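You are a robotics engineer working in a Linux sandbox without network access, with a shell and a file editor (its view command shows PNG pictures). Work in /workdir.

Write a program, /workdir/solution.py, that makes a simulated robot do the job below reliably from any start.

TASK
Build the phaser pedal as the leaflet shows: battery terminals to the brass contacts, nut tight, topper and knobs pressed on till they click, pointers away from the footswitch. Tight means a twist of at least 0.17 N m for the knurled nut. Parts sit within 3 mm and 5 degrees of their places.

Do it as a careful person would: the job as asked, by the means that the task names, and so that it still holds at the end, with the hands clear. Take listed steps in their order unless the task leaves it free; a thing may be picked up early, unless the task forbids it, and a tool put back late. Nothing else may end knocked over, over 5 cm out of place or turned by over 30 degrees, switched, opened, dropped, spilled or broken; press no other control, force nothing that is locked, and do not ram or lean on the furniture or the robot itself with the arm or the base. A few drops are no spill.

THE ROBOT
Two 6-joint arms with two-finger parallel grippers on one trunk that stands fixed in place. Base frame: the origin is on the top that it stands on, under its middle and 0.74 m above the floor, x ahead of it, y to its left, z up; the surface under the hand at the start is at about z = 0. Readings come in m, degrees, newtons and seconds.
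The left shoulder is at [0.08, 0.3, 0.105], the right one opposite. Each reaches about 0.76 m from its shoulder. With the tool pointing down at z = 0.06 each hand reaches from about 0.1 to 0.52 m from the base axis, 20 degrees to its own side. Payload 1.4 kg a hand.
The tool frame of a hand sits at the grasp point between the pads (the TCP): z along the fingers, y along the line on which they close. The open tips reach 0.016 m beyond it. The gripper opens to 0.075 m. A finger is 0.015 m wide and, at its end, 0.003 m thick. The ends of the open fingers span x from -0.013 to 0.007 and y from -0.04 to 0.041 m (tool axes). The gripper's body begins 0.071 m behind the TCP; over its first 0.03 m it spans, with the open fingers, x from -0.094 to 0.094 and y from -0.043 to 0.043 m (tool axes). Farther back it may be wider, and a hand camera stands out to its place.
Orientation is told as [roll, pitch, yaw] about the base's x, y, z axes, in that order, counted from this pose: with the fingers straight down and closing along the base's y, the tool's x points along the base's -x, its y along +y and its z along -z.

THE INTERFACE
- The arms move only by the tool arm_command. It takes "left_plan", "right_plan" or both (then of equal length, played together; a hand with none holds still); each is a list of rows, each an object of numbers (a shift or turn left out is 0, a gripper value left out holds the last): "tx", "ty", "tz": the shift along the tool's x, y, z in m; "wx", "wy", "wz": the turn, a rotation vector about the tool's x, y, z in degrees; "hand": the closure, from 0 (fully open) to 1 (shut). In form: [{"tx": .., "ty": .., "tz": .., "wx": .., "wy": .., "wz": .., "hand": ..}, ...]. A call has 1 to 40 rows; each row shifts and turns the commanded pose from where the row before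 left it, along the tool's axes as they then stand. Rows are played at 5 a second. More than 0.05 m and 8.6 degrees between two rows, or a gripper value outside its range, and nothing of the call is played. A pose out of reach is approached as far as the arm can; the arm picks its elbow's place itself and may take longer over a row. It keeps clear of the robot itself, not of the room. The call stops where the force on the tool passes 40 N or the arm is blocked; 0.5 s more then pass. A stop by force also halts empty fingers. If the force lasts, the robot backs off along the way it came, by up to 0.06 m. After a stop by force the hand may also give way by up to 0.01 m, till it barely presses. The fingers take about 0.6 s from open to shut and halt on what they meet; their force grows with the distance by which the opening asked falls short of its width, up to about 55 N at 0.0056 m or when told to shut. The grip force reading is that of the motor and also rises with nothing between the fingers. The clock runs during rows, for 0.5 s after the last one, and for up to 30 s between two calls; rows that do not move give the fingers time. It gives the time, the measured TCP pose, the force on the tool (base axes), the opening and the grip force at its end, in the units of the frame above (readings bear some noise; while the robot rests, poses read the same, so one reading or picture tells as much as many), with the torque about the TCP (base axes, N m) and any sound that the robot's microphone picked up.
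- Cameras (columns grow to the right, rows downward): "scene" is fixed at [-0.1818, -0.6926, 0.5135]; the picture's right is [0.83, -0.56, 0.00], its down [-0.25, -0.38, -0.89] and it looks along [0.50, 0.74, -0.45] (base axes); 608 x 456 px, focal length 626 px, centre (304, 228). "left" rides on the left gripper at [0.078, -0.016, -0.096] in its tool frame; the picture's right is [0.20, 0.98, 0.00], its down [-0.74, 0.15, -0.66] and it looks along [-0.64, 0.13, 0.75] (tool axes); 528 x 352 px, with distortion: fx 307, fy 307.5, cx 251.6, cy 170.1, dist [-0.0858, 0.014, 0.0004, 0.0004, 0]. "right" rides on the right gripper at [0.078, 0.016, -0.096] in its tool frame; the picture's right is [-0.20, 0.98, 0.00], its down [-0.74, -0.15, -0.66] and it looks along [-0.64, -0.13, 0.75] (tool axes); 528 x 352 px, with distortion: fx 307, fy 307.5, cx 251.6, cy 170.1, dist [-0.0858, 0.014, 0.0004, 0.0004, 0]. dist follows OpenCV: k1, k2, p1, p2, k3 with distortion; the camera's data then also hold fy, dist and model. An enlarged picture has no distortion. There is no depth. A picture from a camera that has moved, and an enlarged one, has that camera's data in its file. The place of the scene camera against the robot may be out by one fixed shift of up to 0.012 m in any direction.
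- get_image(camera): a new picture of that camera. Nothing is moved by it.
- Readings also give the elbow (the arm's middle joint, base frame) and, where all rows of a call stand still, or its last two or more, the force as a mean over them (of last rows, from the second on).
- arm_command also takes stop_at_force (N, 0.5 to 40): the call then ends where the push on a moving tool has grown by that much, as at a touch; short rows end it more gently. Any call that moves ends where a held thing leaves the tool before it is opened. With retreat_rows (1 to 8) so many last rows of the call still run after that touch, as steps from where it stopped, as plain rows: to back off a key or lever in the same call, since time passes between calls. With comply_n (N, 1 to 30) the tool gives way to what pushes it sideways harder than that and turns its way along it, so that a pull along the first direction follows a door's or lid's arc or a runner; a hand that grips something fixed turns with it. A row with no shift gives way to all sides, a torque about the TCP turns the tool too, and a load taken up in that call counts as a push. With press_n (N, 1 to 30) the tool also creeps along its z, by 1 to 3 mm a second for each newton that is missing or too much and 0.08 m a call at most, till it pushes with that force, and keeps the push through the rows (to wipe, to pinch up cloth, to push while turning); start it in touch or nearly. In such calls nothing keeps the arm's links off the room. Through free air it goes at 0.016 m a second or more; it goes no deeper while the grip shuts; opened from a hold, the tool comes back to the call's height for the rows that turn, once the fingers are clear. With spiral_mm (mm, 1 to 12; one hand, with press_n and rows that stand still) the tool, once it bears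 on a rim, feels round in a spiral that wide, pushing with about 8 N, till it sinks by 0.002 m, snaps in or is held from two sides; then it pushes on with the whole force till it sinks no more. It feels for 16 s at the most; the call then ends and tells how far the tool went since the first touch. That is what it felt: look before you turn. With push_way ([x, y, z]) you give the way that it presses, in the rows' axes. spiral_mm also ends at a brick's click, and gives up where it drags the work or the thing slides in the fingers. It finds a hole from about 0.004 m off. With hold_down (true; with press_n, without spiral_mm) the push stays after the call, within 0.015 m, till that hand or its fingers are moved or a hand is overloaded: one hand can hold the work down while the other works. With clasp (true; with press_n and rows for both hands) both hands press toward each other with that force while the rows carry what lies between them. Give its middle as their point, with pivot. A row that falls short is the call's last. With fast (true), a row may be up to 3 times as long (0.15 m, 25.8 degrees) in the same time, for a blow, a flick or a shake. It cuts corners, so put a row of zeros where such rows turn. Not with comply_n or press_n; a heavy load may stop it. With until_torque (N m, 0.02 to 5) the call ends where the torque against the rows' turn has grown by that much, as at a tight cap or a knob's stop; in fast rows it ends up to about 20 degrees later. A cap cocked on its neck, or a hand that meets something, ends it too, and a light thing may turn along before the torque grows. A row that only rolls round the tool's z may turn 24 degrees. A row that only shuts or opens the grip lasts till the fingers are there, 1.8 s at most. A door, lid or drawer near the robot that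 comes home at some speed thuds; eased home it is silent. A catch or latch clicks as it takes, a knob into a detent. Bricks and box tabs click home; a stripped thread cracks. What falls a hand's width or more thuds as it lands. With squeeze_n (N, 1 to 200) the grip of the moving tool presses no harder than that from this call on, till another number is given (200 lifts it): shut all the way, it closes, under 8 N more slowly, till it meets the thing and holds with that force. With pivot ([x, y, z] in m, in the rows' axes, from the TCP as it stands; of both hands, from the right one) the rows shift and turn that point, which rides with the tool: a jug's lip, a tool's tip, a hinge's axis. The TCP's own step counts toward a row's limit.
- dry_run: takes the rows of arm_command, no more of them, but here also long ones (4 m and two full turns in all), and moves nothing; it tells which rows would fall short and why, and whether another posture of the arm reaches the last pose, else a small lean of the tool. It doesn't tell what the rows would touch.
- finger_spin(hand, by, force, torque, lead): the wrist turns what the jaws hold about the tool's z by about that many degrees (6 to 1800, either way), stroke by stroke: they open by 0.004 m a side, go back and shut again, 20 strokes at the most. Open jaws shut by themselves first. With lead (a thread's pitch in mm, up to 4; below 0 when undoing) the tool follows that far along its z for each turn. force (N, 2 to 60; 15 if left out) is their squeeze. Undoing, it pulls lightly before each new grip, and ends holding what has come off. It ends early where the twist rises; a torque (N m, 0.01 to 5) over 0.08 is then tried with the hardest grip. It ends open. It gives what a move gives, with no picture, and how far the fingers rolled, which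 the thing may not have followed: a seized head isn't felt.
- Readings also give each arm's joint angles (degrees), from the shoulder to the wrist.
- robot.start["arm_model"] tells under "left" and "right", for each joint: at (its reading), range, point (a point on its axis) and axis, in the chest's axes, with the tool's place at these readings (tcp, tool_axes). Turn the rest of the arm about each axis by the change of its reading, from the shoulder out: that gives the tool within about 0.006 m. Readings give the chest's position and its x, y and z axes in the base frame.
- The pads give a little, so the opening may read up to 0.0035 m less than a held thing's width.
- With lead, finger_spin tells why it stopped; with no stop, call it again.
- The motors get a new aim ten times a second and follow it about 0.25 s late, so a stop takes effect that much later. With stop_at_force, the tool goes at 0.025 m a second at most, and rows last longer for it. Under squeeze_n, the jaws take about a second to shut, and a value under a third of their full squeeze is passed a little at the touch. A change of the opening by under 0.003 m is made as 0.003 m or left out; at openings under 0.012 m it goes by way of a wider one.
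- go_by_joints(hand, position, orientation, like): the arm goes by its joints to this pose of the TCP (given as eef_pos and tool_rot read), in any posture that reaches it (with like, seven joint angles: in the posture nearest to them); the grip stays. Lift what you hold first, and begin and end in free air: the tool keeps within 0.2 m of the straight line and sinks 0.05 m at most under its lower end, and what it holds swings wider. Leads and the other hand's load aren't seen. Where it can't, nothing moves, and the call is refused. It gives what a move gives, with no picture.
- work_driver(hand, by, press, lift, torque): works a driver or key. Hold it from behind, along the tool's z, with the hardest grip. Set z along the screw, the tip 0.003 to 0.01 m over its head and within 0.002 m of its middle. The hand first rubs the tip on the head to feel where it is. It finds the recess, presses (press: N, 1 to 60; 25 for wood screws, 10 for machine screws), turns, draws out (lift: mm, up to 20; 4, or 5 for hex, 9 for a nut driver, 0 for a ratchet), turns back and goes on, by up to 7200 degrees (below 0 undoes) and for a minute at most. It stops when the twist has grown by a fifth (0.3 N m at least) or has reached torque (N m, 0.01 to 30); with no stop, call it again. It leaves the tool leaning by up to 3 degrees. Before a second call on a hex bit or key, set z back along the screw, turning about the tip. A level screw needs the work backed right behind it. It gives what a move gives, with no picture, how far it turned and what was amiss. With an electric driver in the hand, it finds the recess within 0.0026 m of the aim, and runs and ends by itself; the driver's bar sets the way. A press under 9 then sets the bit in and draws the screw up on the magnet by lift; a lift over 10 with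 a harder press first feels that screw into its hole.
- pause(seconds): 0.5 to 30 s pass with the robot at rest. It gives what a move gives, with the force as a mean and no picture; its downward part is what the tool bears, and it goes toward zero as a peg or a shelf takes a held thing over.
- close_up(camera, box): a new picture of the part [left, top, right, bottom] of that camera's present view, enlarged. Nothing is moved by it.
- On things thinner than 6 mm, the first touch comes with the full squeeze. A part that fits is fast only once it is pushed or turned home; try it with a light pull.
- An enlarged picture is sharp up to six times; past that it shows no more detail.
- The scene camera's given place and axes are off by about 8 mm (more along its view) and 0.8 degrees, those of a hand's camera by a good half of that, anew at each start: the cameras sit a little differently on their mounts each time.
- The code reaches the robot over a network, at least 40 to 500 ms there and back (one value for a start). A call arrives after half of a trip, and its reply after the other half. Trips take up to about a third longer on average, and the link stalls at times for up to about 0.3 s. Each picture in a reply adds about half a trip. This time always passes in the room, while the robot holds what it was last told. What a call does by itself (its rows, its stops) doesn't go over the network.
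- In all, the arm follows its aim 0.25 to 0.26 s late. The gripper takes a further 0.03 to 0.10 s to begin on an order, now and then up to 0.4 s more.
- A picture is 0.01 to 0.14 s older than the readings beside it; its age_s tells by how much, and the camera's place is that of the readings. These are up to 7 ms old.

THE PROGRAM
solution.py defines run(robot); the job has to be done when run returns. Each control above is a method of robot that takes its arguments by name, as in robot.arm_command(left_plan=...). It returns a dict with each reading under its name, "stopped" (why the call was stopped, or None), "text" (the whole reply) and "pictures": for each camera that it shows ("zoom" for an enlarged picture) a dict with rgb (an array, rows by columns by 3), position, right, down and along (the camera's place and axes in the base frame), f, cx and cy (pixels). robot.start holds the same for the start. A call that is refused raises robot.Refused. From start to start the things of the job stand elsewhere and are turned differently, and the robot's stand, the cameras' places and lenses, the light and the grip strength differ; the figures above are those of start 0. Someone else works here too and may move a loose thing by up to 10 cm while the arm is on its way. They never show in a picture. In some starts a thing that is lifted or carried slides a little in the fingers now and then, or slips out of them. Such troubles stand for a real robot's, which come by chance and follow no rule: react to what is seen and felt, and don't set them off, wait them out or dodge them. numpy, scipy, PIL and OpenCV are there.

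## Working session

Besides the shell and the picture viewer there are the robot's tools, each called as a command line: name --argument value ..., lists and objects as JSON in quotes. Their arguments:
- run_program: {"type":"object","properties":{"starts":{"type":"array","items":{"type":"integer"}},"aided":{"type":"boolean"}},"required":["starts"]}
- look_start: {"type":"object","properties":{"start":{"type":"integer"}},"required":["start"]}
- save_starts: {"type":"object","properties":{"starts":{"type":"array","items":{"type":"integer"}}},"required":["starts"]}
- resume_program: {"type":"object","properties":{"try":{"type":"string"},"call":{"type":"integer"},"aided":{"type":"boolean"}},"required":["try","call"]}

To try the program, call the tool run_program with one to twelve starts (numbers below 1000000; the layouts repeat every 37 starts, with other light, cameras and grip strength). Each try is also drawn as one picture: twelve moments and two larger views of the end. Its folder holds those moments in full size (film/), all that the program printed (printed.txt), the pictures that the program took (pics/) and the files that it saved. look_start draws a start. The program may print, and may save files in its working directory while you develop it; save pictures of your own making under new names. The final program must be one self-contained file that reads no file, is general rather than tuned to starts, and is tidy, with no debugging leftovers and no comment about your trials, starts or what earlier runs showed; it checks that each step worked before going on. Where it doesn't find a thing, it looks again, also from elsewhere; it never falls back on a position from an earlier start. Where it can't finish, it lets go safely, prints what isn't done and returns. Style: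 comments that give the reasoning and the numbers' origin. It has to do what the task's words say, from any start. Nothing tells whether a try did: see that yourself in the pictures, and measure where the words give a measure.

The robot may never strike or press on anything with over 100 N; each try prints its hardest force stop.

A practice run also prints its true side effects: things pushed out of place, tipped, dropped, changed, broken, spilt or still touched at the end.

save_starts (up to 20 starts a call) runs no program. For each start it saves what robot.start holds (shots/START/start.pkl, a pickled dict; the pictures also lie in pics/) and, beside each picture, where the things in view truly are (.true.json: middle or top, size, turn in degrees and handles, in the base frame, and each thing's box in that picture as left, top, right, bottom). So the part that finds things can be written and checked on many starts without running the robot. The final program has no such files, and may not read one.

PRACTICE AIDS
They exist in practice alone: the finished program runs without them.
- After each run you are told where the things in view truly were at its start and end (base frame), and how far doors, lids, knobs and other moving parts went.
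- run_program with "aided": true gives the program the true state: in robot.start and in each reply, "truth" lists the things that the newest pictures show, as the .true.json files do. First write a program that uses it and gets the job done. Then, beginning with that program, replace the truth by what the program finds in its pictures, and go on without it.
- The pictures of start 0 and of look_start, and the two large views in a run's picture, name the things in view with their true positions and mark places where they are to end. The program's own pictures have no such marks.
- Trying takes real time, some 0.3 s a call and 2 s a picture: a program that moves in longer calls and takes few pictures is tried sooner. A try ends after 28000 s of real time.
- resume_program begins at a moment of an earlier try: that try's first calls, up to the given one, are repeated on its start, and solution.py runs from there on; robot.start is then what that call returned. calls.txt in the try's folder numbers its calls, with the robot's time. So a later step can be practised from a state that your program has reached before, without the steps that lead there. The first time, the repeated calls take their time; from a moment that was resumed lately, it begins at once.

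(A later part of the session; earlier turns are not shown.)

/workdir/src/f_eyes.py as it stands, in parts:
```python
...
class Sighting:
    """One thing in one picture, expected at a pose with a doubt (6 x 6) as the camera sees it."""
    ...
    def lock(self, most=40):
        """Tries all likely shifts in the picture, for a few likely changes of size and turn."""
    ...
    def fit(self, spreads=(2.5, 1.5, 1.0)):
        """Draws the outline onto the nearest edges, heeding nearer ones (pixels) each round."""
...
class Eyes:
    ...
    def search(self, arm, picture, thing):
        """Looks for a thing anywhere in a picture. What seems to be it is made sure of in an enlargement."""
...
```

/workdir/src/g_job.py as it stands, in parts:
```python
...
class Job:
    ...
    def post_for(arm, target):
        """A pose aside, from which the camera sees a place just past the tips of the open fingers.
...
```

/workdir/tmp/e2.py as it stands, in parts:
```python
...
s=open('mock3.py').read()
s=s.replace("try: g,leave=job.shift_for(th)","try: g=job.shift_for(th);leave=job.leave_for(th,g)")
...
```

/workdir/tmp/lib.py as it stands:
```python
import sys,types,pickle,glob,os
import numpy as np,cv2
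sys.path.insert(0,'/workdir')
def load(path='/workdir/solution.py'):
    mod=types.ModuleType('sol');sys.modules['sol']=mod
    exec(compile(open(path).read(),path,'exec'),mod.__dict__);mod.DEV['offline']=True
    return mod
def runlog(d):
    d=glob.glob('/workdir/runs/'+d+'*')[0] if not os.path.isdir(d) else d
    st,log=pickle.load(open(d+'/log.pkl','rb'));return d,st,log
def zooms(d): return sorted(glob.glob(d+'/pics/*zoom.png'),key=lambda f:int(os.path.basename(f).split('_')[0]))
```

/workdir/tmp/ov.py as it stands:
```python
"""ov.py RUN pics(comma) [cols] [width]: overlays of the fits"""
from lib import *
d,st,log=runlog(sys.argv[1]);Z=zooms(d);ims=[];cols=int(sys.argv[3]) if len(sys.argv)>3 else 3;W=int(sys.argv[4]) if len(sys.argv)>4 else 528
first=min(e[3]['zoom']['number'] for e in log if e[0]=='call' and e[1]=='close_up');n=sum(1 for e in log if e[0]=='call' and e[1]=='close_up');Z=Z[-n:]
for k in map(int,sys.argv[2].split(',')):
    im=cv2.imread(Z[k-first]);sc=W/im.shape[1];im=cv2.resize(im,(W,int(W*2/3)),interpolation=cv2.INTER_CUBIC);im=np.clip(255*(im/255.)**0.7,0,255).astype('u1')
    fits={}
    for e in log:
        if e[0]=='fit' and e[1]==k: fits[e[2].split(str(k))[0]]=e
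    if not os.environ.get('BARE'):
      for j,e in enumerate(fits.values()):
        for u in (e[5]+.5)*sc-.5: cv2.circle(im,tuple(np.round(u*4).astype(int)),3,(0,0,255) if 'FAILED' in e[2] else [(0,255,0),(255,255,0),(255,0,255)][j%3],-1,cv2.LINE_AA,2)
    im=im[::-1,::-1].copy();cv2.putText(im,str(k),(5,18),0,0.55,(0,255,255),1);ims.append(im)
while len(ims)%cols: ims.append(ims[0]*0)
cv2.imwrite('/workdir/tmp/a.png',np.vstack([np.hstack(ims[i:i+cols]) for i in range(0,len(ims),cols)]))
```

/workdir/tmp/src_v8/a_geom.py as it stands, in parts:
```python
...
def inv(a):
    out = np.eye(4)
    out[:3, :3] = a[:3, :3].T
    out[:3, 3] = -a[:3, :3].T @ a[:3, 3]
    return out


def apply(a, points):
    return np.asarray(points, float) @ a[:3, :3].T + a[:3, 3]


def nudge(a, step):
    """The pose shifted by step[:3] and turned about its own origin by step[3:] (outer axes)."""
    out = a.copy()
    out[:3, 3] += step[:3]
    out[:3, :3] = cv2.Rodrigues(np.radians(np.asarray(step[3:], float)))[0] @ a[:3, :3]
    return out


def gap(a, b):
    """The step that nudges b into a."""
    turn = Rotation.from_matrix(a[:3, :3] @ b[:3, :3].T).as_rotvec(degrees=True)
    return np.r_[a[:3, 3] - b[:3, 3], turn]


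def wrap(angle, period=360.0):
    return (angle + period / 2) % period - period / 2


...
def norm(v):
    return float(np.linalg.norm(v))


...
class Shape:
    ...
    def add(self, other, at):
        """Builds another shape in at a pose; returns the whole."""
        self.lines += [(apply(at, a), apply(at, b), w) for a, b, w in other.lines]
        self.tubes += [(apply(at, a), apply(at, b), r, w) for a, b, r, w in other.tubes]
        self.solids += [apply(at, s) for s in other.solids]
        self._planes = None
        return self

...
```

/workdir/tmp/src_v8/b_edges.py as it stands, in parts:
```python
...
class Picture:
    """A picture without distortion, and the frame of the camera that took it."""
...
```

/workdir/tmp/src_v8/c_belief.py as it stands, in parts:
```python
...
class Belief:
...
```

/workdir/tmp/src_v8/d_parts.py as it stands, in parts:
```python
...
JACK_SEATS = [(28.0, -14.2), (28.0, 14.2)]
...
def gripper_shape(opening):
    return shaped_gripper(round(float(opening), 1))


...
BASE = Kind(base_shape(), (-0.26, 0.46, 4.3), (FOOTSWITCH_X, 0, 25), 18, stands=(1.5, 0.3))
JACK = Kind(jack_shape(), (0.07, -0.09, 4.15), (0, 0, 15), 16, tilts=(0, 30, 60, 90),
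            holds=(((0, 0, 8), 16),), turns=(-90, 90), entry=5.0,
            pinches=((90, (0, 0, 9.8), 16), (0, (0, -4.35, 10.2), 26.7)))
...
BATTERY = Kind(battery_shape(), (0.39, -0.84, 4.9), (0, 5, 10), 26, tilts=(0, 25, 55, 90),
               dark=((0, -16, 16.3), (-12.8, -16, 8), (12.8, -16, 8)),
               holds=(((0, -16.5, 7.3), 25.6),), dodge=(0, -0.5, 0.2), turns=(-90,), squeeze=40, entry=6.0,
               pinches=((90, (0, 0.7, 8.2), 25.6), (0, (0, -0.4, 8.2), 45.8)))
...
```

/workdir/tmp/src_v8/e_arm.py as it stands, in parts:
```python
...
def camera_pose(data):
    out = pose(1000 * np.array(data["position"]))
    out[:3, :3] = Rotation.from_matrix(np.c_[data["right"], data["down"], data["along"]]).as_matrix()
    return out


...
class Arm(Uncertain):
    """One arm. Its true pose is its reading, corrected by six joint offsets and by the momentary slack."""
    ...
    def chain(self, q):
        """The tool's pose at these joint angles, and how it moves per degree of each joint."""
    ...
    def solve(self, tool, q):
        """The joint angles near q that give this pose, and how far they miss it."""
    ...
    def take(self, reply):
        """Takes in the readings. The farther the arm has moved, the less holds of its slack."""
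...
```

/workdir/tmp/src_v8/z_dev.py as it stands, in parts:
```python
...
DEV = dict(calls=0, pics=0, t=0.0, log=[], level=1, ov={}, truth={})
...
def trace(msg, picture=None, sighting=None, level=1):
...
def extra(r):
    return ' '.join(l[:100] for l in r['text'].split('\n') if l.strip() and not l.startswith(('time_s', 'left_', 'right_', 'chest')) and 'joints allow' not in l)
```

```bash
cd /workdir/tmp && cat > j2.py <<'EOF'
from lib import *
S=load()
d,st,log=runlog('052_start317');side='right'
class R: start=st
arm=S.Arm(R,S.Belief(),side)
n=0
for e in log:
    if e[0]=='call' and e[1]=='close_up': n=e[3]['zoom']['number']
    if e[0]=='call' and e[1]=='arm_command' and side+'_plan' in e[2]:
        arm.take(e[3]);r=np.array(e[3][side+'_joint angles'])[arm.JOINTS]
        off=np.array([2,-3,2,-3.5,0.7,4.2])
        print(n,np.round(arm.q).astype(int),'q-read',arm.q-r,'model',S.gap(arm.chain(r)[0],arm.chain(arm.q)[0])[:3],'pred',S.gap(arm.chain(arm.q+off)[0],arm.chain(arm.q)[0]),np.array(e[3][side+'_force']),e[3]['text'].split('\n')[-1][:60] if 'joints allow' not in e[3]['text'].split('\n')[-1] else '')
        if n>112: break
print(arm.points,arm.axes,arm.range)
EOF
python3 j2.py | cut -c1-250
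```

```text
8 [ 29 -22 115  84  91  28] q-read [ 0.11  0.06 -0.08  0.01  0.04  0.07] model [-0.16 -0.34 -0.19] pred [ 2.82  8.4  -2.5   2.   -4.18 -2.25] [ 2.2 -0.1  1.2] chest axes: [[1.0, 0.0, 0.0], [0.0, 1.0, 0.0], [0.0, 0.0, 1.
14 [56  5 96 81 90  6] q-read [ 0.02 -0.02 -0.03  0.04  0.03  0.01] model [ 0.06  0.06 -0.2 ] pred [-5.52  9.62  2.03  3.46 -2.98 -2.21] [-0.2 -1.4 -0.5] chest axes: [[1.0, 0.0, 0.0], [0.0, 1.0, 0.0], [0.0, 0.0, 1.
16 [ 98 -60 123  83 107  74] q-read [ 0.05  0.1  -0.06 -0.01 -0.   -0.07] model [ 0.11 -0.19 -0.15] pred [-4.17  8.91  3.62  5.4   2.69 -1.66] [2.6 0.1 0.8] chest axes: [[1.0, 0.0, 0.0], [0.0, 1.0, 0.0], [0.0, 0.0, 1.
68 [-10 -18 113  82  92  -8] q-read [-0.01  0.05 -0.04  0.1   0.03 -0.01] model [ 0.29  0.07 -0.08] pred [ 6.36  5.8  -2.01 -1.08 -4.54 -2.24] [-0.4  1.9 -0.6] chest axes: [[1.0, 0.0, 0.0], [0.0, 1.0, 0.0], [0.0, 0.0, 1.
70 [ -9 -18 113  82  88 -10] q-read [ 0.02 -0.04 -0.03 -0.   -0.01 -0.08] model [-0.1   0.01 -0.2 ] pred [ 5.92  5.96 -1.91 -0.95 -4.31 -2.25] [0.5 1.3 0.4] chest axes: [[1.0, 0.0, 0.0], [0.0, 1.0, 0.0], [0.0, 0.0, 1.
74 [109 -63 125  82 115  83] q-read [ 0.47  0.07 -0.    0.02  0.27  0.32] model [ 0.29 -0.33 -0.11] pred [-5.48  8.25  4.62  5.24  3.89 -1.42] [ 1.5  2.1 -1.8] chest axes: [[1.0, 0.0, 0.0], [0.0, 1.0, 0.0], [0.0, 0.0, 1.
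88 [ 69 -47 126  80 100  44] q-read [-0.02  0.1  -0.07  0.01 -0.04 -0.02] model [-0.01 -0.22 -0.17] pred [-0.64 10.62 -0.46  5.31 -0.85 -2.06] [-3.2  1.8  1.7] chest axes: [[1.0, 0.0, 0.0], [0.0, 1.0, 0.0], [0.0, 0.0, 1.
96 [ 90 -35 118  81 109  45] q-read [ 0.04  0.05 -0.01  0.03  0.01  0.05] model [0.09 0.03 0.07] pred [-5.15  9.31 -0.4   5.9   0.59 -1.99] [ 0.  -0.1 -1.2] chest axes: [[1.0, 0.0, 0.0], [0.0, 1.0, 0.0], [0.0, 0.0, 1.
111 [-10 -17 113  83  88 -10] q-read [ 0.04 -0.01  0.   -0.01 -0.    0.04] model [-0.03 -0.15 -0.01] pred [ 5.87  5.81 -2.28 -1.12 -4.27 -2.23] [-1.2  2.3 -0.4] chest axes: [[1.0, 0.0, 0.0], [0.0, 1.0, 0.0], [0.0, 0.0, 1.
111 [ 31   0 105  72  87  -3] q-read [ 0.04  0.02 -0.06  0.06 -0.06 -0.07] model [ 0.14 -0.24 -0.2 ] pred [-0.85 10.97  2.46  2.03 -3.84 -2.25] [-0.3 -0.9  0.4] chest axes: [[1.0, 0.0, 0.0], [0.0, 1.0, 0.0], [0.0, 0.0, 1.
113 [ 32   5 104  76  88  29] q-read [ 0.03  0.05 -0.05  0.07  0.05  0.  ] model [ 0.07  0.06 -0.04] pred [ 0.1  10.86  1.07  1.62 -4.18 -2.16] [-0.6 -0.3 -0.1] chest axes: [[1.0, 0.0, 0.0], [0.0, 1.0, 0.0], [0.0, 0.0, 1.
[[  60.1 -300.1   64. ]
 [  80.1 -299.9  104.9]
 [ 199.3 -299.1  340.5]
 [ 450.5 -297.4  363.6]
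 [ 487.3 -297.2  288.2]
 [ 446.5 -297.3  254.4]] [[ 0.    0.    1.  ]
 [-0.01  1.    0.  ]
 [-0.01  1.    0.  ]
 [-0.01  1.    0.  ]
 [-1.   -0.01  0.04]
 [-0.04  0.01 -1.  ]] [[-148.  173.]
 [ -88.  118.]
 [   2.  175.]
 [ -88.   88.]
 [   2.  178.]
 [-118.  118.]]
```

```bash
cd /workdir/tmp && cat > j3.py <<'EOF'
from lib import *
S=load()
d,st,log=runlog('052_start317');side='right'
n=0;prev=None
for e in log:
    if e[0]=='call' and e[1]=='close_up':
        n=e[3]['zoom']['number']
        if e[2]['camera']=='right' and (15<n<34 or 84<n<99): print('   pic',n,np.array(e[3]['zoom']['position'])*1000,np.array(e[3]['zoom']['along']),e[3]['zoom'].get('age_s'))
    if e[0]=='call' and e[1]=='arm_command' and (15<n<28 or 84<n<99):
        r=np.array(e[3][side+'_joint angles'])[[0,1,3,4,5,6]]
        print(n,e[3]['time_s'],[k for k in e[2] if 'plan' in k][0],len(list(e[2].values())[0]) if 'plan' in list(e[2])[0] else '',r,np.array(e[3]['right_eef_pos'])*1000,np.array(e[3][side+'_force']),S.extra(e[3])[:100])
EOF
python3 j3.py | cut -c1-250
```

```text
   pic 16 [ 130.9 -140.5  239.2] [ 0.5   0.39 -0.77] 0.046
16 31.6 right_plan 12 [ 98.3 -59.7 123.2  82.8 107.2  74.3] [  52.6 -189.1  190.4] [2.6 0.1 0.8] 
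16 36.0 left_plan 18 [ 98.8 -59.7 123.2  83.6 108.1  75. ] [  54.4 -191.5  189.2] [2.5 0.3 0.2] 
19 38.8 left_plan 6 [ 98.8 -59.7 123.2  83.6 108.1  75.1] [  54.4 -191.5  189.2] [2.  1.3 0.8] 
20 40.2 left_plan 3 [ 98.8 -59.7 123.2  83.6 108.1  75.1] [  54.3 -191.5  189.2] [1.9 0.5 0.7] 
21 41.7 left_plan 3 [ 98.8 -59.7 123.2  83.6 108.1  75.1] [  54.3 -191.5  189.2] [2.9 1.4 0.5] 
22 43.2 left_plan 3 [ 98.8 -59.7 123.2  83.7 108.1  75.1] [  54.3 -191.6  189.1] [2.  0.3 0.1] 
23 45.0 left_plan  [ 98.8 -59.7 123.2  83.7 108.1  75.1] [  54.3 -191.6  189.1] [1.1 0.7 0.9] 
24 50.2 left_plan 21 [ 98.9 -59.7 123.2  83.7 108.2  75.4] [  54.4 -191.5  189.1] [1.7 1.3 0.3] 
   pic 26 [ -43.9 -247.2  242.8] [ 0.8   0.43 -0.41] 0.035
26 52.9 left_plan 7 [ 98.9 -59.7 123.2  83.8 108.2  75.4] [  54.4 -191.7  189. ] [ 0.6 -0.4 -0.5] 
   pic 28 [ -43.9 -247.3  242.8] [ 0.8   0.43 -0.41] 0.04
   pic 30 [ -43.9 -247.3  242.7] [ 0.8   0.43 -0.41] 0.045
   pic 32 [ -43.9 -247.3  242.7] [ 0.8   0.43 -0.41] 0.04
   pic 85 [ -45.4 -249.6  239.3] [ 0.79  0.51 -0.34] 0.042
   pic 87 [ -45.4 -249.6  239.3] [ 0.79  0.51 -0.34] 0.032
   pic 88 [ -45.4 -249.6  239.3] [ 0.79  0.51 -0.34] 0.036
88 177.1 right_plan 6 [ 69.1 -47.6 126.   80.2 100.4  44.2] [ 100.  -195.   153.2] [-3.2  1.8  1.7] 
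88 178.4 left_plan 3 [ 69.  -47.7 126.   79.5 100.5  44.3] [ 101.3 -192.2  154.2] [-2.6  2.1  2. ] 
   pic 89 [  -2.  -230.5  213.6] [ 0.84  0.3  -0.46] 0.029
   pic 91 [  -3.3 -230.5  214.8] [ 0.83  0.31 -0.47] 0.033
   pic 92 [  -3.3 -230.5  214.8] [ 0.83  0.31 -0.47] 0.047
92 182.7 left_plan 3 [ 68.7 -47.7 126.   79.4  99.6  43.5] [  99.9 -192.   153.9] [-3.1  1.8  2.4] 
   pic 93 [  -2.4 -232.   214.1] [ 0.83  0.31 -0.46] 0.025
   pic 95 [  -2.4 -232.   214.1] [ 0.83  0.31 -0.46] 0.049
   pic 96 [  -2.4 -232.   214. ] [ 0.83  0.31 -0.46] 0.023
96 187.5 right_plan 5 [ 89.7 -34.9 118.5  81.2 109.3  44.5] [  86.6 -161.7  167.3] [ 0.  -0.1 -1.2] 
96 188.8 left_plan 3 [ 89.7 -34.9 118.5  81.2 109.3  44.4] [  86.6 -161.7  167.4] [-0.1 -0.9 -1.6] 
   pic 97 [  -8.3 -222.4  222.3] [ 0.77  0.49 -0.42] 0.05
98 191.0 left_plan 5 [ 89.7 -34.9 118.5  81.2 109.3  44.4] [  86.6 -161.6  167.4] [-0.5 -0.1 -0.8] 
```

```bash
cd /workdir/tmp && cat > j4.py <<'EOF'
from lib import *
S=load()
first=True
for d in sorted(glob.glob('/workdir/runs/05[12]_*')):
    d,st,log=runlog(d)
    own={};worst={'left':(0,),'right':(0,)};cnt=0;n=0
    for e in log:
        if e[0]=='call' and e[1]=='close_up':
            n=e[3]['zoom']['number']
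            if first: print({k:v for k,v in e[3].items() if k!='text'},e[3]['text']);first=False
        if e[0]=='call' and e[1]=='arm_command':
            for side in ('left','right'):
                r=np.array(e[3][side+'_joint angles'])[[0,1,3,4,5,6]]
                if side+'_plan' in e[2]: own[side]=r
                elif side in own:
                    x=np.abs(r-own[side]).max()
                    if x>worst[side][0]: worst[side]=(round(x,1),n,r-own[side],r.round().astype(int))
    tr=open(d+'/trace.txt').read()
    print(os.path.basename(d),*[f'{s[0]} {w[0]} p{w[1]} {w[3]}' for s,w in worst.items()],'fail',tr.count('FAILED'))
EOF
python3 j4.py | cut -c1-900
```

```text
{'stopped': None, '0.91 times; it has an f, cx and cy of its own': '', 'zoom': {'position': array([0.1 , 0.2 , 0.25]), 'right': array([-0.2 ,  0.98, -0.01]), 'down': array([0.7 , 0.15, 0.69]), 'along': array([ 0.68,  0.13, -0.72]), 'f': 280.0, 'cx': 250.5, 'cy': 171.1, 'age_s': 0.072, 'number': 1}} 0.91 times; it has an f, cx and cy of its own
051_start26 l 0.2 p220 [101 -47 118  81 108  64] r 0.6 p49 [ 88 -50 124  77 102  56] fail 1
051_start300 l 0.5 p190 [ 89 -28 110  82 111  47] r 0.3 p74 [ 85 -46 118  78 105  53] fail 0
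051_start301 l 0.2 p16 [ 24  -9 107  78  92  30] r 0.2 p35 [ 68 -49 111  84  86  51] fail 1
051_start302 l 0.2 p275 [104 -31 110  82 112  54] r 0.2 p73 [ 92 -54 125  78 104  60] fail 0
051_start303 l 0.3 p254 [ 83 -40 117  66  95  46] r 0.3 p101 [ 89 -38 118  82 112  50] fail 1
051_start304 l 0.3 p239 [ 88 -26 108  78 108  42] r 0.2 p99 [ 94 -48 118  83 110  66] fail 1
051_start305 l 0.5 p223 [106 -30 108  84 111  54] r 0.1 p105 [103 -55 124  81 109  63] fail 0
051_start306 l 0.3 p255 [ 71 -47 124  61  88  50] r 0.3 p90 [ 65 -49 110  83  88  59] fail 0
051_start307 l 0.2 p218 [100 -30 108  81 115  49] r 0.1 p218 [ 27 -23 115  83  90  27] fail 1
051_start308 l 0.3 p233 [101 -45 118  75 106  60] r 0.5 p71 [ 78 -45 114  83  93  47] fail 0
051_start309 l 0.2 p210 [114 -48 117  83 111  77] r 0.3 p60 [ 75 -50 112  83  85  56] fail 2
051_start310 l 0.7 p237 [100 -47 118  81 108  63] r 0.9 p89 [105 -59 123  83 111  78] fail 1
052_start311 l 0.2 p242 [ 98 -47 118  80 109  61] r 0.2 p102 [ 95 -36 118  81 109  49] fail 0
052_start312 l 0.3 p147 [ 90 -28 109  82 111  45] r 0.7 p29 [ 94 -48 117  80 109  67] fail 0
052_start313 l 0.2 p238 [ 71 -49 126  62  88  50] r 0.5 p73 [ 94 -37 118  83 114  55] fail 1
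052_start314 l 0.4 p231 [ 99 -46 118  79 108  57] r 0.3 p78 [ 75 -51 112  82  86  53] fail 3
052_start315 l 0.2 p272 [ 95 -30 108  83 110  46] r 1.1 p78 [ 95 -59 124  79 108  73] fail 11
052_start316 l 0.5 p149 [103 -32 111  83 111  50] r 0.1 p101 [ 99 -38 119  83 111  52] fail 1
052_start317 l 0.2 p257 [105 -32 109  83 114  52] r 1.6 p81 [110 -63 125  82 116  82] fail 62
052_start318 l 0.2 p149 [ 79 -51 124  62  88  51] r 0.2 p72 [ 92 -55 125  79 106  62] fail 0
052_start319 l 0.3 p184 [ 88 -45 119  75 101  54] r 2.5 p69 [108 -60 124  85 114  83] fail 1
052_start320 l 0.2 p236 [108 -31 109  84 113  52] r 0.9 p98 [ 87 -53 126  80 102  56] fail 0
052_start321 l 0.2 p226 [ 81 -52 125  64  90  53] r 0.2 p94 [ 74 -45 114  84  93  45] fail 0
052_start322 l 0.3 p246 [101 -46 118  82 108  64] r 0.6 p98 [ 84 -51 125  77 101  52] fail 1
```

```bash
cd /workdir && cat src/b_edges.py | sed -n 1,70p
```

```text
from a_geom import *


# ---------------------------------------------------------------------------------------------
# Pictures, and fitting shapes to their edges.
# ---------------------------------------------------------------------------------------------

MARGIN = 70     # the farthest shift of an outline in a search, in half pixels


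class Picture:
    """A picture without distortion, and the frame of the camera that took it."""

    def __init__(self, data, camera):
        self.camera = camera
        self.rgb = np.ascontiguousarray(data["rgb"])
        self.f, self.centre = float(data["f"]), np.array([data["cx"], data["cy"]]) - 0.5
        self.size = np.array(self.rgb.shape[1::-1])
        # In logarithms an edge is as strong in a shadow as in the light; the offset calms the grain.
        self.log = np.log(cv2.GaussianBlur(self.rgb.astype(np.float32), (0, 0), 0.8) + 24.0)
        # But the lens blurs the light itself: only there does an edge stay in its place.
        self.light = cv2.GaussianBlur((self.rgb.astype(np.float32) / 255) ** 1.8, (0, 0), 0.8)
        self._maps = None
        self.number = data.get("number", 0)     #DEV

    def project(self, camera, points):
        local = apply(inv(camera), points)
        depth = np.maximum(local[..., 2], 1e-3)
        return self.centre + self.f * local[..., :2] / depth[..., None], depth

    def inside(self, pixels, margin=3):
        return np.all((pixels >= margin) & (pixels <= self.size - 1 - margin), axis=-1)

    def edge_maps(self):
        """At half size, for each of eight directions: how surely such an edge is near, less the clutter there."""
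        if self._maps is None:
            gx, gy = cv2.Sobel(self.log, -1, 1, 0) / 8, cv2.Sobel(self.log, -1, 0, 1) / 8
            maps = []
            for angle in np.arange(8) * np.pi / 8:
                cos, sin = np.float32(np.cos(angle)), np.float32(np.sin(angle))
                slope = np.linalg.norm(cos * gx + sin * gy, axis=2) - np.linalg.norm(cos * gy - sin * gx, axis=2)
                slope = np.maximum(slope, 0) ** 2
                near = cv2.GaussianBlur(cv2.dilate(slope / (slope + 0.03 ** 2), np.ones((3, 3))), (0, 0), 1.2)
                maps.append(cv2.resize(near, tuple(self.size // 2), interpolation=cv2.INTER_AREA))
            maps = np.array(maps)
            self._maps = np.pad(maps - 0.7 * maps.mean(0), ((0, 0), (MARGIN, MARGIN), (MARGIN, MARGIN)))
        return self._maps


def sample(image, pixels):
    """The image's values at pixel positions of any leading shape."""
    flat = pixels.reshape(-1, 2).astype(np.float32)
    count, width = len(flat), 1024
    grid = np.zeros((-(-max(count, 1) // width) * width, 2), np.float32)
    grid[:count] = flat
    values = cv2.remap(image, grid.reshape(-1, width, 2), None, cv2.INTER_LINEAR, borderMode=cv2.BORDER_REPLICATE)
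    return values.reshape((-1,) + image.shape[2:])[:count].reshape(pixels.shape[:-1] + image.shape[2:])


class Outline:
    """Points a few pixels apart on the edges of one thing that a picture should show."""

    def __init__(self, picture, camera, shape, at, screens, spacing=4.0):
        eye = apply(inv(at), camera[:3, 3])
        starts, ends, weights = shape.segments(eye)
        a, depth_a = picture.project(camera, apply(at, starts))
        b, depth_b = picture.project(camera, apply(at, ends))
        length = np.linalg.norm(b - a, axis=1) * (np.minimum(depth_a, depth_b) > 20) * (weights > 0)
        count = np.minimum(np.ceil(length / spacing), 300).astype(int)
        index = np.repeat(np.arange(len(count)), count)
```

```bash
cd /workdir/tmp && cat > j5.py <<'EOF'
"""free fits of the base in given pictures -> true joint errors"""
from lib import *
import re
S=load();d,st,log=runlog(sys.argv[1]);side=sys.argv[2];Z=zooms(d)
TB=S.pose((float(sys.argv[3]),float(sys.argv[4]),1.5),float(sys.argv[5]));want=list(map(int,sys.argv[6].split(',')))
class R: start=st
arm=S.Arm(R,S.Belief(),side)
tr=open(d+'/trace.txt').read()
mount=S.nudge(arm.told_mount,np.array(re.findall(rf'fingers {side} .*\[(.*)\]',tr)[1].split(),float))
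class Cam:
    def pose(s): return s.p
for e in log:
    if e[0]=='call' and e[1]=='arm_command': arm.take(e[3])
    if e[0]=='call' and e[1]=='close_up' and e[3]['zoom']['number'] in want:
        z=dict(e[3]['zoom']);z['rgb']=cv2.imread(Z[z['number']-1])[...,::-1]
        q=arm.solve(S.camera_pose(z)@S.inv(arm.told_mount),arm.q)[0]
        cam=Cam();cam.p=arm.chain(q+np.array([2,-3,2,-3.5,0.7,4.2]))[0]@mount
        pic=S.Picture(z,cam);sh=S.Shape().add(S.BASE.shape,np.eye(4))
        if z['number']>70:
            sh.add(S.JACK.shape,S.pose((*S.JACK_SEATS[0],5.5))).add(S.JACK.shape,S.pose((*S.JACK_SEATS[1],5.5),180)).add(S.BATTERY.shape,S.pose((*S.BATTERY_SEAT,5.5)))
        best=None
        for dy in (-25,0,25):
          for dx in (-25,0,25):
            s=S.Sighting(pic,sh,S.nudge(TB,[dx,dy,0,0,0,0]),np.diag([8,8,8,2.5,2.5,2.5])**2,[(S.gripper_shape(75),cam.p@S.inv(mount),.8)]).lock().lock().fit((4,2.5,1.5,1))
            if best is None or s.match>best.match: best=s
        best.expected=best.at;best.doubt=np.diag([30,30,30,10,10,10])**2;best.fit((1.5,1,1))
        true=TB@S.inv(S.inv(cam.p)@best.at)@S.inv(mount)
        ray=S.gap(best.at,TB)
        print(z['number'],f'{best.match:.2f}',np.round(q).astype(int),'base seen off',ray,'tool off',S.gap(true,cam.p@S.inv(mount)),'joint err',S.wrap(arm.solve(true,q)[0]-q))
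EOF
python3 j5.py 052_start317 right 252 -27 3 9,15,26,28,32,66,68,76,85,87,88,89,91,92,93,95,96,97,99,107,112 | cut -c1-250
```

```text
9 0.75 [ 28 -22 115  84  91  28] base seen off [ 5.31  0.96 -1.78 -0.09 -0.4  -0.06] tool off [-4.08 -1.27  2.02  0.09  0.4   0.06] joint err [ 2.06 -3.54  1.86 -2.52  0.43  4.24]
15 0.76 [56  5 96 81 90  6] base seen off [ 3.26 -1.27  5.33  0.86 -0.1  -0.19] tool off [-2.85  3.1  -4.4  -0.86  0.1   0.19] joint err [ 3.04 -2.07  2.12 -3.75  1.1   5.03]
26 0.77 [ 99 -60 123  84 108  76] base seen off [ 28.   -36.53 -28.29  -4.39   0.21  -2.6 ] tool off [-22.79   9.83  17.32   4.39  -0.21   2.6 ] joint err [39.99  3.97 -2.18  6.94 21.44 37.7 ]
28 0.70 [ 99 -60 123  84 108  76] base seen off [ 27.94 -36.64 -28.67  -4.34   0.27  -2.6 ] tool off [-22.95  10.07  17.56   4.34  -0.27   2.6 ] joint err [39.95  4.13 -2.27  6.97 21.38 37.7 ]
32 0.68 [ 99 -60 123  84 108  76] base seen off [ 28.12 -36.57 -28.91  -4.31   0.25  -2.64] tool off [-22.96   9.93  17.93   4.31  -0.25   2.64] joint err [39.87  4.15 -2.38  6.99 21.29 37.58]
66 0.56 [100 -60 123  84 109  76] base seen off [ 25.4  -39.62 -27.4   -4.38  -0.32  -3.  ] tool off [-17.36  11.63  18.69   4.38   0.32   3.  ] joint err [26.07  0.86 -1.32 -0.09 14.05 22.49]
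68 0.50 [100 -60 123  84 109  76] base seen off [ 16.67 -42.05 -21.54  -3.06   1.79  -1.75] tool off [-19.33  24.41   8.11   3.06  -1.79   1.75] joint err [24.29  3.49  0.97 -3.4  14.67 21.39]
76 0.29 [111 -63 125  82 116  84] base seen off [ -6.63 -24.57   1.3   -1.35   2.35   2.06] tool off [ -5.62  27.49 -12.65   1.35  -2.35  -2.06] joint err [ 8.49  0.87  6.6  -9.33  8.25  9.81]
85 0.74 [112 -63 125  82 117  83] base seen off [ 37.13 -35.43 -19.77  -3.36  -0.91  -3.33] tool off [-26.3    8.91  16.14   3.36   0.91   3.33] joint err [37.63  6.01 -2.35  9.22 19.71 37.47]
87 0.73 [112 -63 125  82 117  83] base seen off [ 34.33 -36.7  -17.96  -3.77  -0.47  -3.3 ] tool off [-25.32   9.11  11.61   3.77   0.47   3.3 ] joint err [39.04  5.6  -1.07  9.73 20.81 39.13]
88 0.75 [112 -63 125  82 117  83] base seen off [ 37.39 -35.3  -19.88  -3.39  -0.97  -3.39] tool off [-26.19   8.41  16.4    3.39   0.97   3.39] joint err [38.29  6.07 -2.46  9.77 19.96 38.26]
89 0.75 [ 69 -48 126  79 101  45] base seen off [ 52.52 -29.42  -7.53  -2.46  -2.31  -3.42] tool off [-38.01  10.75   9.72   2.46   2.31   3.42] joint err [24.   -1.58 -0.51 -0.03  6.37 22.65]
91 0.71 [ 69 -48 126  79 100  45] base seen off [ 39.21 -22.95  -6.39  -1.94  -0.6   -2.96] tool off [-30.41   7.83   3.66   1.94   0.6    2.96] joint err [22.28 -2.62  1.15 -0.93  7.44 20.66]
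92 0.76 [ 69 -48 126  79 100  45] base seen off [ 23.91 -12.16  -8.68  -0.08   0.38  -2.48] tool off [-18.66   4.33   7.33   0.08  -0.38   2.48] joint err [15.76 -1.6  -0.28 -0.45  5.91 14.48]
93 0.78 [ 69 -48 126  79 100  44] base seen off [ 9.95 -2.77 -8.98  0.45  1.06 -0.44] tool off [-11.72   2.75   7.14  -0.45  -1.06   0.44] joint err [13.39 -1.39 -0.34 -0.35  6.45 13.85]
95 0.71 [ 69 -48 126  79 100  44] base seen off [ 7.88 -4.29 -7.52 -0.16  1.41 -0.4 ] tool off [-10.69   2.72   3.11   0.16  -1.41   0.4 ] joint err [13.2  -2.48  1.05 -1.39  6.62 13.59]
96 0.75 [ 69 -48 126  79 100  44] base seen off [ 9.72 -2.77 -8.94  0.54  0.94 -0.57] tool off [-10.82   2.65   7.71  -0.54  -0.94   0.57] joint err [12.38 -1.3  -0.5  -0.45  5.88 12.82]
97 0.74 [ 90 -35 118  81 109  45] base seen off [12.96  0.81 -1.13  2.02  0.99 -0.16] tool off [-15.5    4.53   2.27  -2.02  -0.99   0.16] joint err [ 9.92  1.23 -0.6  -0.19  3.73 11.92]
99 0.71 [ 90 -35 118  81 109  45] base seen off [13.55  1.05 -1.48  1.87  1.05 -0.23] tool off [-16.12   3.67   2.12  -1.87  -1.05   0.23] joint err [10.35  0.97 -0.44 -0.07  3.9  12.28]
107 0.56 [ 90 -35 118  81 109  45] base seen off [14.16  1.18 -1.69  1.85  0.9  -0.35] tool off [-16.05   3.13   2.77  -1.85  -0.9    0.35] joint err [10.16  0.82 -0.55  0.02  3.69 12.  ]
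112 0.64 [ 31   0 105  72  87  -3] base seen off [ 1.1   2.89  4.68  0.32 -0.5  -0.42] tool off [ 0.91 -2.15 -4.03 -0.32  0.5   0.42] joint err [ 1.55 -2.5   2.47 -3.84  0.59  3.33]
```

View /workdir/runs/052_start317/film.png

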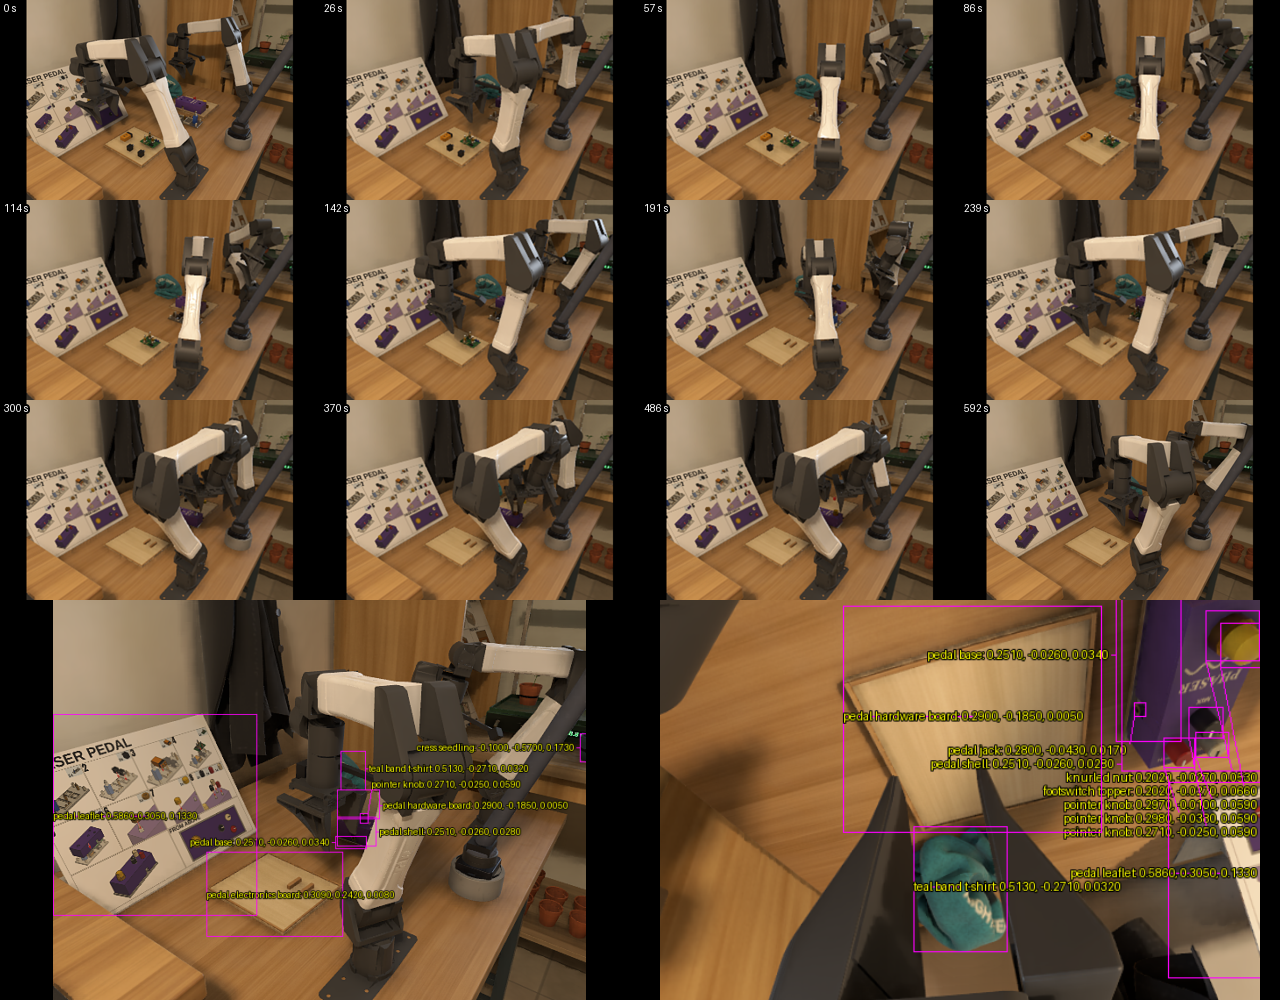

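```bash
cd /workdir/tmp && cat > j6.py <<'EOF'
from lib import *
import re
S=load()
rows=[]
for d in sorted(glob.glob('/workdir/runs/05[12]_*')+glob.glob('/workdir/runs/04[01]_*')+glob.glob('/workdir/runs/03[5-9]_*')):
    try: d,st,log=runlog(d)
    except Exception: continue
    if st['time_s']>1: continue
    class R: start=st
    B=S.Belief();arms={s:S.Arm(R,B,s) for s in ('left','right')}
    seen={s:[] for s in arms};drift={s:0 for s in arms};own={}
    for e in log:
        if e[0]=='call' and e[1]=='arm_command':
            for s,a in arms.items():
                r=np.array(e[3][s+'_joint angles'])[a.JOINTS]
                if s+'_plan' in e[2]: a.q=r
        if e[0]=='fit':
            m=re.search(r'see (base|shell) ([lr])\d+ \S+/(\S+) s(\d+) len (\d+) d\[(.*)\]',e[2])
            if m:
                s='left' if m[2]=='l' else 'right';a=arms[s]
                if a.q[0]>60 and a.q[1]<-20 and a.q[5]>30 and not any(np.abs(a.q-x).max()<8 for x in seen[s]):
                    seen[s].append(a.q)
                    T,J=a.chain(a.q);w=T[:3,3]-T[:3,2]*0
                    link=T@S.inv(a.home);w=S.apply(link,a.points[5])
                    # nearest point of the roll axis to the fifth axis
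                    p5,a5,p6,a6=a.points[4],a.axes[4],a.points[5],a.axes[5]
                    t=np.linalg.lstsq(np.c_[a5,-a6],p6-p5,rcond=None)[0];w=S.apply(link,p6+t[1]*a6)
                    rows.append((S.norm(w[:2]-a.points[0,:2]),s[0],os.path.basename(d),float(m[3]),int(m[4]),S.norm(np.array(m[6].split(),float)[:3]),a.q.round().astype(int)))
rows.sort(key=lambda r:r[0])
for r in rows[:14]: print('%.0f'%r[0],*r[1:5],'%.1f'%r[5],r[6])
R_=np.array([(r[0],r[3],r[4],r[5]) for r in rows])
for lo,hi in ((0,50),(50,60),(60,70),(70,80),(80,100),(100,120),(120,150),(150,300)):
    k=(R_[:,0]>=lo)&(R_[:,0]<hi)
    if k.any(): print(lo,hi,k.sum(),'fail',(R_[k,1]<.58).sum(),'s med/max',np.median(R_[k,2]),R_[k,2].max(),'d med/90/max',np.quantile(R_[k,3],[.5,.9,1]))
EOF
python3 j6.py | cut -c1-250
```

```text
16 r 052_start317 0.23 22 2.1 [109 -63 125  82 114  82]
24 r 040_start200 0.16 4 2.7 [106 -60 124  83 109  81]
24 r 052_start319 0.79 53 19.3 [106 -60 124  85 112  81]
24 r 038_start163 0.76 21 8.3 [107 -59 123  84 109  82]
24 r 041_start200 0.79 15 7.0 [106 -60 123  83 108  80]
26 r 052_start317 0.23 20 7.8 [ 98 -60 123  83 107  74]
28 r 051_start310 0.78 19 8.1 [105 -59 123  82 110  78]
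29 r 038_start162 0.81 22 8.7 [ 98 -60 124  81 105  72]
30 r 040_start204 0.8 16 5.0 [ 94 -60 124  79 107  72]
32 r 040_start199 0.8 13 4.7 [104 -59 123  81 109  76]
32 r 052_start315 0.79 10 4.3 [ 94 -59 124  79 108  72]
45 r 039_start161 0.8 28 3.8 [ 77 -50 111  83  87  58]
46 r 040_start202 0.75 9 3.6 [ 67 -50 111  84  90  59]
46 r 052_start314 0.8 19 6.1 [ 75 -51 112  82  86  53]
0 50 21 fail 3 s med/max 19.0 53.0 d med/90/max [ 4.29  8.32 19.25]
50 60 20 fail 0 s med/max 12.0 23.0 d med/90/max [3.91 6.02 6.48]
60 70 11 fail 0 s med/max 16.0 31.0 d med/90/max [4.39 6.75 9.02]
70 80 23 fail 1 s med/max 19.0 47.0 d med/90/max [3.12 7.41 8.34]
80 100 17 fail 0 s med/max 16.0 29.0 d med/90/max [2.39 4.66 6.4 ]
100 120 19 fail 1 s med/max 13.0 36.0 d med/90/max [4.38 5.54 5.87]
120 150 32 fail 1 s med/max 17.0 46.0 d med/90/max [1.18 2.64 5.62]
150 300 8 fail 0 s med/max 10.5 18.0 d med/90/max [0.31 0.75 1.41]
```

```bash
cd /workdir/tmp && cat > j7.py <<'EOF'
from lib import *
from collections import Counter
S=load();S.DEV['level']=0
d,st,log=runlog('052_start317')
class R: start=st
for thr in (0,45,55,65,75):
    B=S.Belief();out={}
    for side in ('right','left'):
        a=S.Arm(R,B,side)
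        w=S.apply(S.inv(a.home),a.points[5]+a.axes[5]*((a.points[4]-a.points[5])@a.axes[5]))
        old=a.reaches
        a.reaches=lambda *ts: old(*ts) and all(S.norm(S.apply(t,w)[:2]-a.points[0,:2])>thr for t in ts)
        C=Counter();msgs=[]
        S.trace=lambda m,*x,**k: msgs.append(m)
        for x in (160,190,215,240,265,290,310):
            for y in (-90,-66,-45,-25,-10,20):
                msgs.clear();t=S.Job.post_for(a,np.array([x,y,41.5]))
                C[' '.join(msgs[0].split()[1:4]) if msgs else 'NONE']+=1
        print(thr,side,dict(C))
print(w)
EOF
python3 j7.py | cut -c1-330
```

```text
0 right {'NONE': 1, '340 -20 24': 2, '340 -28 12': 2, '380 -20 12': 4, '380 -28 12': 13, '430 -20 12': 1, '340 -28 24': 1, '430 -28 12': 16, '340 -20 12': 1, '380 -20 24': 1}
0 left {'430 -28 0': 10, '430 -28 12': 26, '380 -28 12': 5, '430 -20 12': 1}
45 right {'NONE': 1, '340 -20 24': 2, '340 -28 12': 2, '380 -20 12': 3, '380 -28 12': 13, '430 -20 12': 5, '340 -28 24': 1, '380 -20 24': 2, '430 -28 24': 1, '340 -20 12': 1, '430 -28 12': 11}
45 left {'430 -28 0': 10, '430 -28 12': 23, '430 -20 12': 4, '380 -28 12': 5}
55 right {'NONE': 2, '340 -20 24': 1, '340 -28 12': 2, '380 -20 24': 5, '380 -28 24': 2, '430 -20 12': 5, '340 -28 24': 1, '380 -28 12': 10, '430 -28 24': 1, '340 -20 12': 1, '380 -20 12': 1, '430 -28 12': 11}
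55 left {'430 -28 0': 10, '430 -28 12': 23, '430 -20 12': 4, '380 -28 12': 4, '380 -20 12': 1}
65 right {'NONE': 2, '340 -20 24': 1, '340 -28 12': 2, '380 -20 24': 5, '380 -28 24': 7, '430 -20 24': 2, '340 -28 24': 1, '430 -28 24': 1, '340 -20 12': 1, '380 -20 12': 1, '380 -28 12': 8, '430 -28 12': 11}
65 left {'430 -28 0': 10, '430 -28 12': 23, '380 -28 12': 5, '380 -20 12': 1, '380 -28 24': 1, '430 -20 12': 2}
75 right {'NONE': 2, '340 -20 24': 2, '340 -28 12': 6, '380 -28 24': 7, '430 -20 24': 2, '340 -28 24': 1, '430 -28 24': 1, '380 -20 12': 1, '380 -28 12': 9, '430 -20 12': 3, '380 -20 24': 1, '430 -28 12': 7}
75 left {'430 -28 0': 10, '430 -28 12': 19, '430 -28 24': 1, '380 -28 12': 7, '380 -20 12': 2, '380 -28 24': 1, '430 -20 12': 2}
[ -44.04   -0.05 -166.38]
```

```bash
cd /workdir/tmp && cat >> j6.py <<'EOF'
for r in rows:
    if r[3]<.58 or r[4]>40: print('%.0f'%r[0],*r[1:5],'%.1f'%r[5],r[6])
EOF
python3 j6.py | tail -9 | cut -c1-250; cd ..; grep -c FAILED runs/040_start200/trace.txt; grep "TROUBLE" runs/040_start200/trace.txt
```

```text
24 r 040_start200 0.16 4 2.7 [106 -60 124  83 109  81]
24 r 052_start319 0.79 53 19.3 [106 -60 124  85 112  81]
26 r 052_start317 0.23 20 7.8 [ 98 -60 123  83 107  74]
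77 l 038_start162 0.72 41 3.3 [ 98 -46 118  80 107  61]
78 l 041_start200 0.72 47 2.6 [ 98 -46 117  80 108  60]
80 r 052_start317 0.37 9 3.1 [ 69 -48 126  80 100  44]
117 l 036_start122 0.56 15 5.5 [ 83 -34 104  80  97  46]
125 r 052_start317 0.26 15 2.7 [ 90 -35 118  81 109  44]
143 l 052_start315 0.71 46 3.1 [ 96 -29 109  83 110  46]
31
123 134.3   TROUBLE DROP battery
152 166.5   TROUBLE DROP battery
185 199.9   TROUBLE DROP battery
230 248.5   TROUBLE the battery is not in its seat
236 258.6   TROUBLE no hand can take the battery as it lies
253 279.4   TROUBLE no hand can take the battery as it lies
270 300.4   TROUBLE no hand can take the battery as it lies
287 321.7   TROUBLE no hand can take the battery as it lies
304 343.1   TROUBLE no hand can take the battery as it lies
338 379.3   TROUBLE DROP circuit board
371 416.9   TROUBLE DROP circuit board
402 458.5   TROUBLE the left hand was held up on its way
414 473.2   TROUBLE the circuit board or its neighbour is no longer where it was
512 589.8   TROUBLE DROP circuit board
543 624.3   TROUBLE the pedal is no longer where it was
```

```bash
cd /workdir && cat runs/052_start318/trace.txt | grep -v "dry\|CHECK" | sed -n '/lowered battery/,/done battery/p' | cut -c1-170 | head -50; cd tmp; python3 ov.py 052_start318 69,70,71,72,77,78 3 520
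```

```text
123 116.4   lowered battery to 0.0: [ 0.31 -0.12  0.92 -0.18 -0.02  0.13] F 1.5
125 117.8    see base l69 0.49/0.76 s10 len 1043 d[ 0.02 -1.08 -1.25  0.01 -0.02  0.05]
125 117.8    see battery l69 0.57/0.82 s7 len 165 d[-0.27  0.5   0.78  0.29  0.15 -0.03]
126 117.8      rival base 0.73 s6 -> 0.73 s3 len 630 d[-0.2   0.1   0.25 -0.05  0.04 -0.22]
126 117.8    see base r70 0.45/0.73 s6 len 631 d[-0.21  0.11  0.26 -0.04  0.04 -0.2 ]
126 117.8   watch battery: miss [-0.36  0.67  0.83  0.43  0.03 -0.  ] doubt [0.1  0.19 0.34 0.3  0.26 0.21]
130 122.0      rival base 0.71 s4 -> 0.71 s4 len 1010 d[-0.07 -0.04  1.35 -0.03 -0.08 -0.12]
130 122.0    see base l71 0.52/0.71 s4 len 1010 d[-0.07 -0.04  1.36 -0.03 -0.08 -0.12]
130 122.0    see battery l71 0.58/0.84 s6 len 217 d[-0.29  0.62  2.4   0.67 -0.04  0.22]
131 122.0    see base r72 0.51/0.76 s1 len 836 d[ 0.06  0.05  0.2  -0.04 -0.03 -0.06]
131 122.0      rival battery 0.70 s23 -> 0.76 s5 len 110 d[-1.94 -2.85 -0.24 -1.83  1.98 -0.1 ] SWITCH
131 122.0    see battery r72 0.52/0.76 s5 len 110 d[-1.94 -2.85 -0.24 -1.83  1.98 -0.1 ]
131 122.0   watch battery: miss [-2.51 -1.21  1.82 -0.26  2.21  0.19] doubt [1.09 0.67 0.79 0.35 0.33 0.36]
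131 122.0   TROUBLE the battery is not in its seat
135 131.9   TROUBLE no hand can take the battery as it lies
147 141.0    fingers left 0.76 s18 [ 0.06  3.41 -6.32 -0.01  0.36  0.4 ]
147 141.0      rival base 0.69 s2 -> 0.69 s1 len 1598 d[-0.57 -0.55  0.57 -0.29 -0.05 -0.06]
147 141.0    see base l75 0.45/0.69 s2 len 1598 d[-0.56 -0.56  0.54 -0.27 -0.05 -0.05]
147 141.0    see shell l75 0.51/0.80 s10 len 661 d[-1.17 -0.53 -0.38  0.23  0.23 -0.02]
147 141.0    see topper l75 0.44/0.85 s0 len 48 d[ 0.07 -0.04 -0.3  -0.01 -0.01 -0.01]
147 141.0      pointer red knob -7.7 0.75 -> 0.75 d[ 0.78 -0.23 -0.55  0.05 -0.02 12.25]
147 141.0    see red knob l75 0.37/0.75 s1 len 128 d[ 0.86 -0.26 -0.57  0.05 -0.02  0.16]
148 141.0    found battery l76 0.54/0.81 at [227.25 -62.62   8.11] 9.3
159 153.6    see base r78 0.51/0.77 s3 len 859 d[-1.89 -0.72 -1.24 -0.24  0.4   0.1 ]
159 153.6    see battery r78 0.51/0.76 s5 len 109 d[ 0.14 -0.89 -0.59 -0.    0.05  0.11]
159 153.6   watch battery: miss [-0.15 -0.17  0.09 -0.32 -0.26  0.31] doubt [0.15 0.11 0.13 0.14 0.14 0.16]
159 153.6  done battery [-0.15 -0.17  0.09 -0.32 -0.26  0.31]
```

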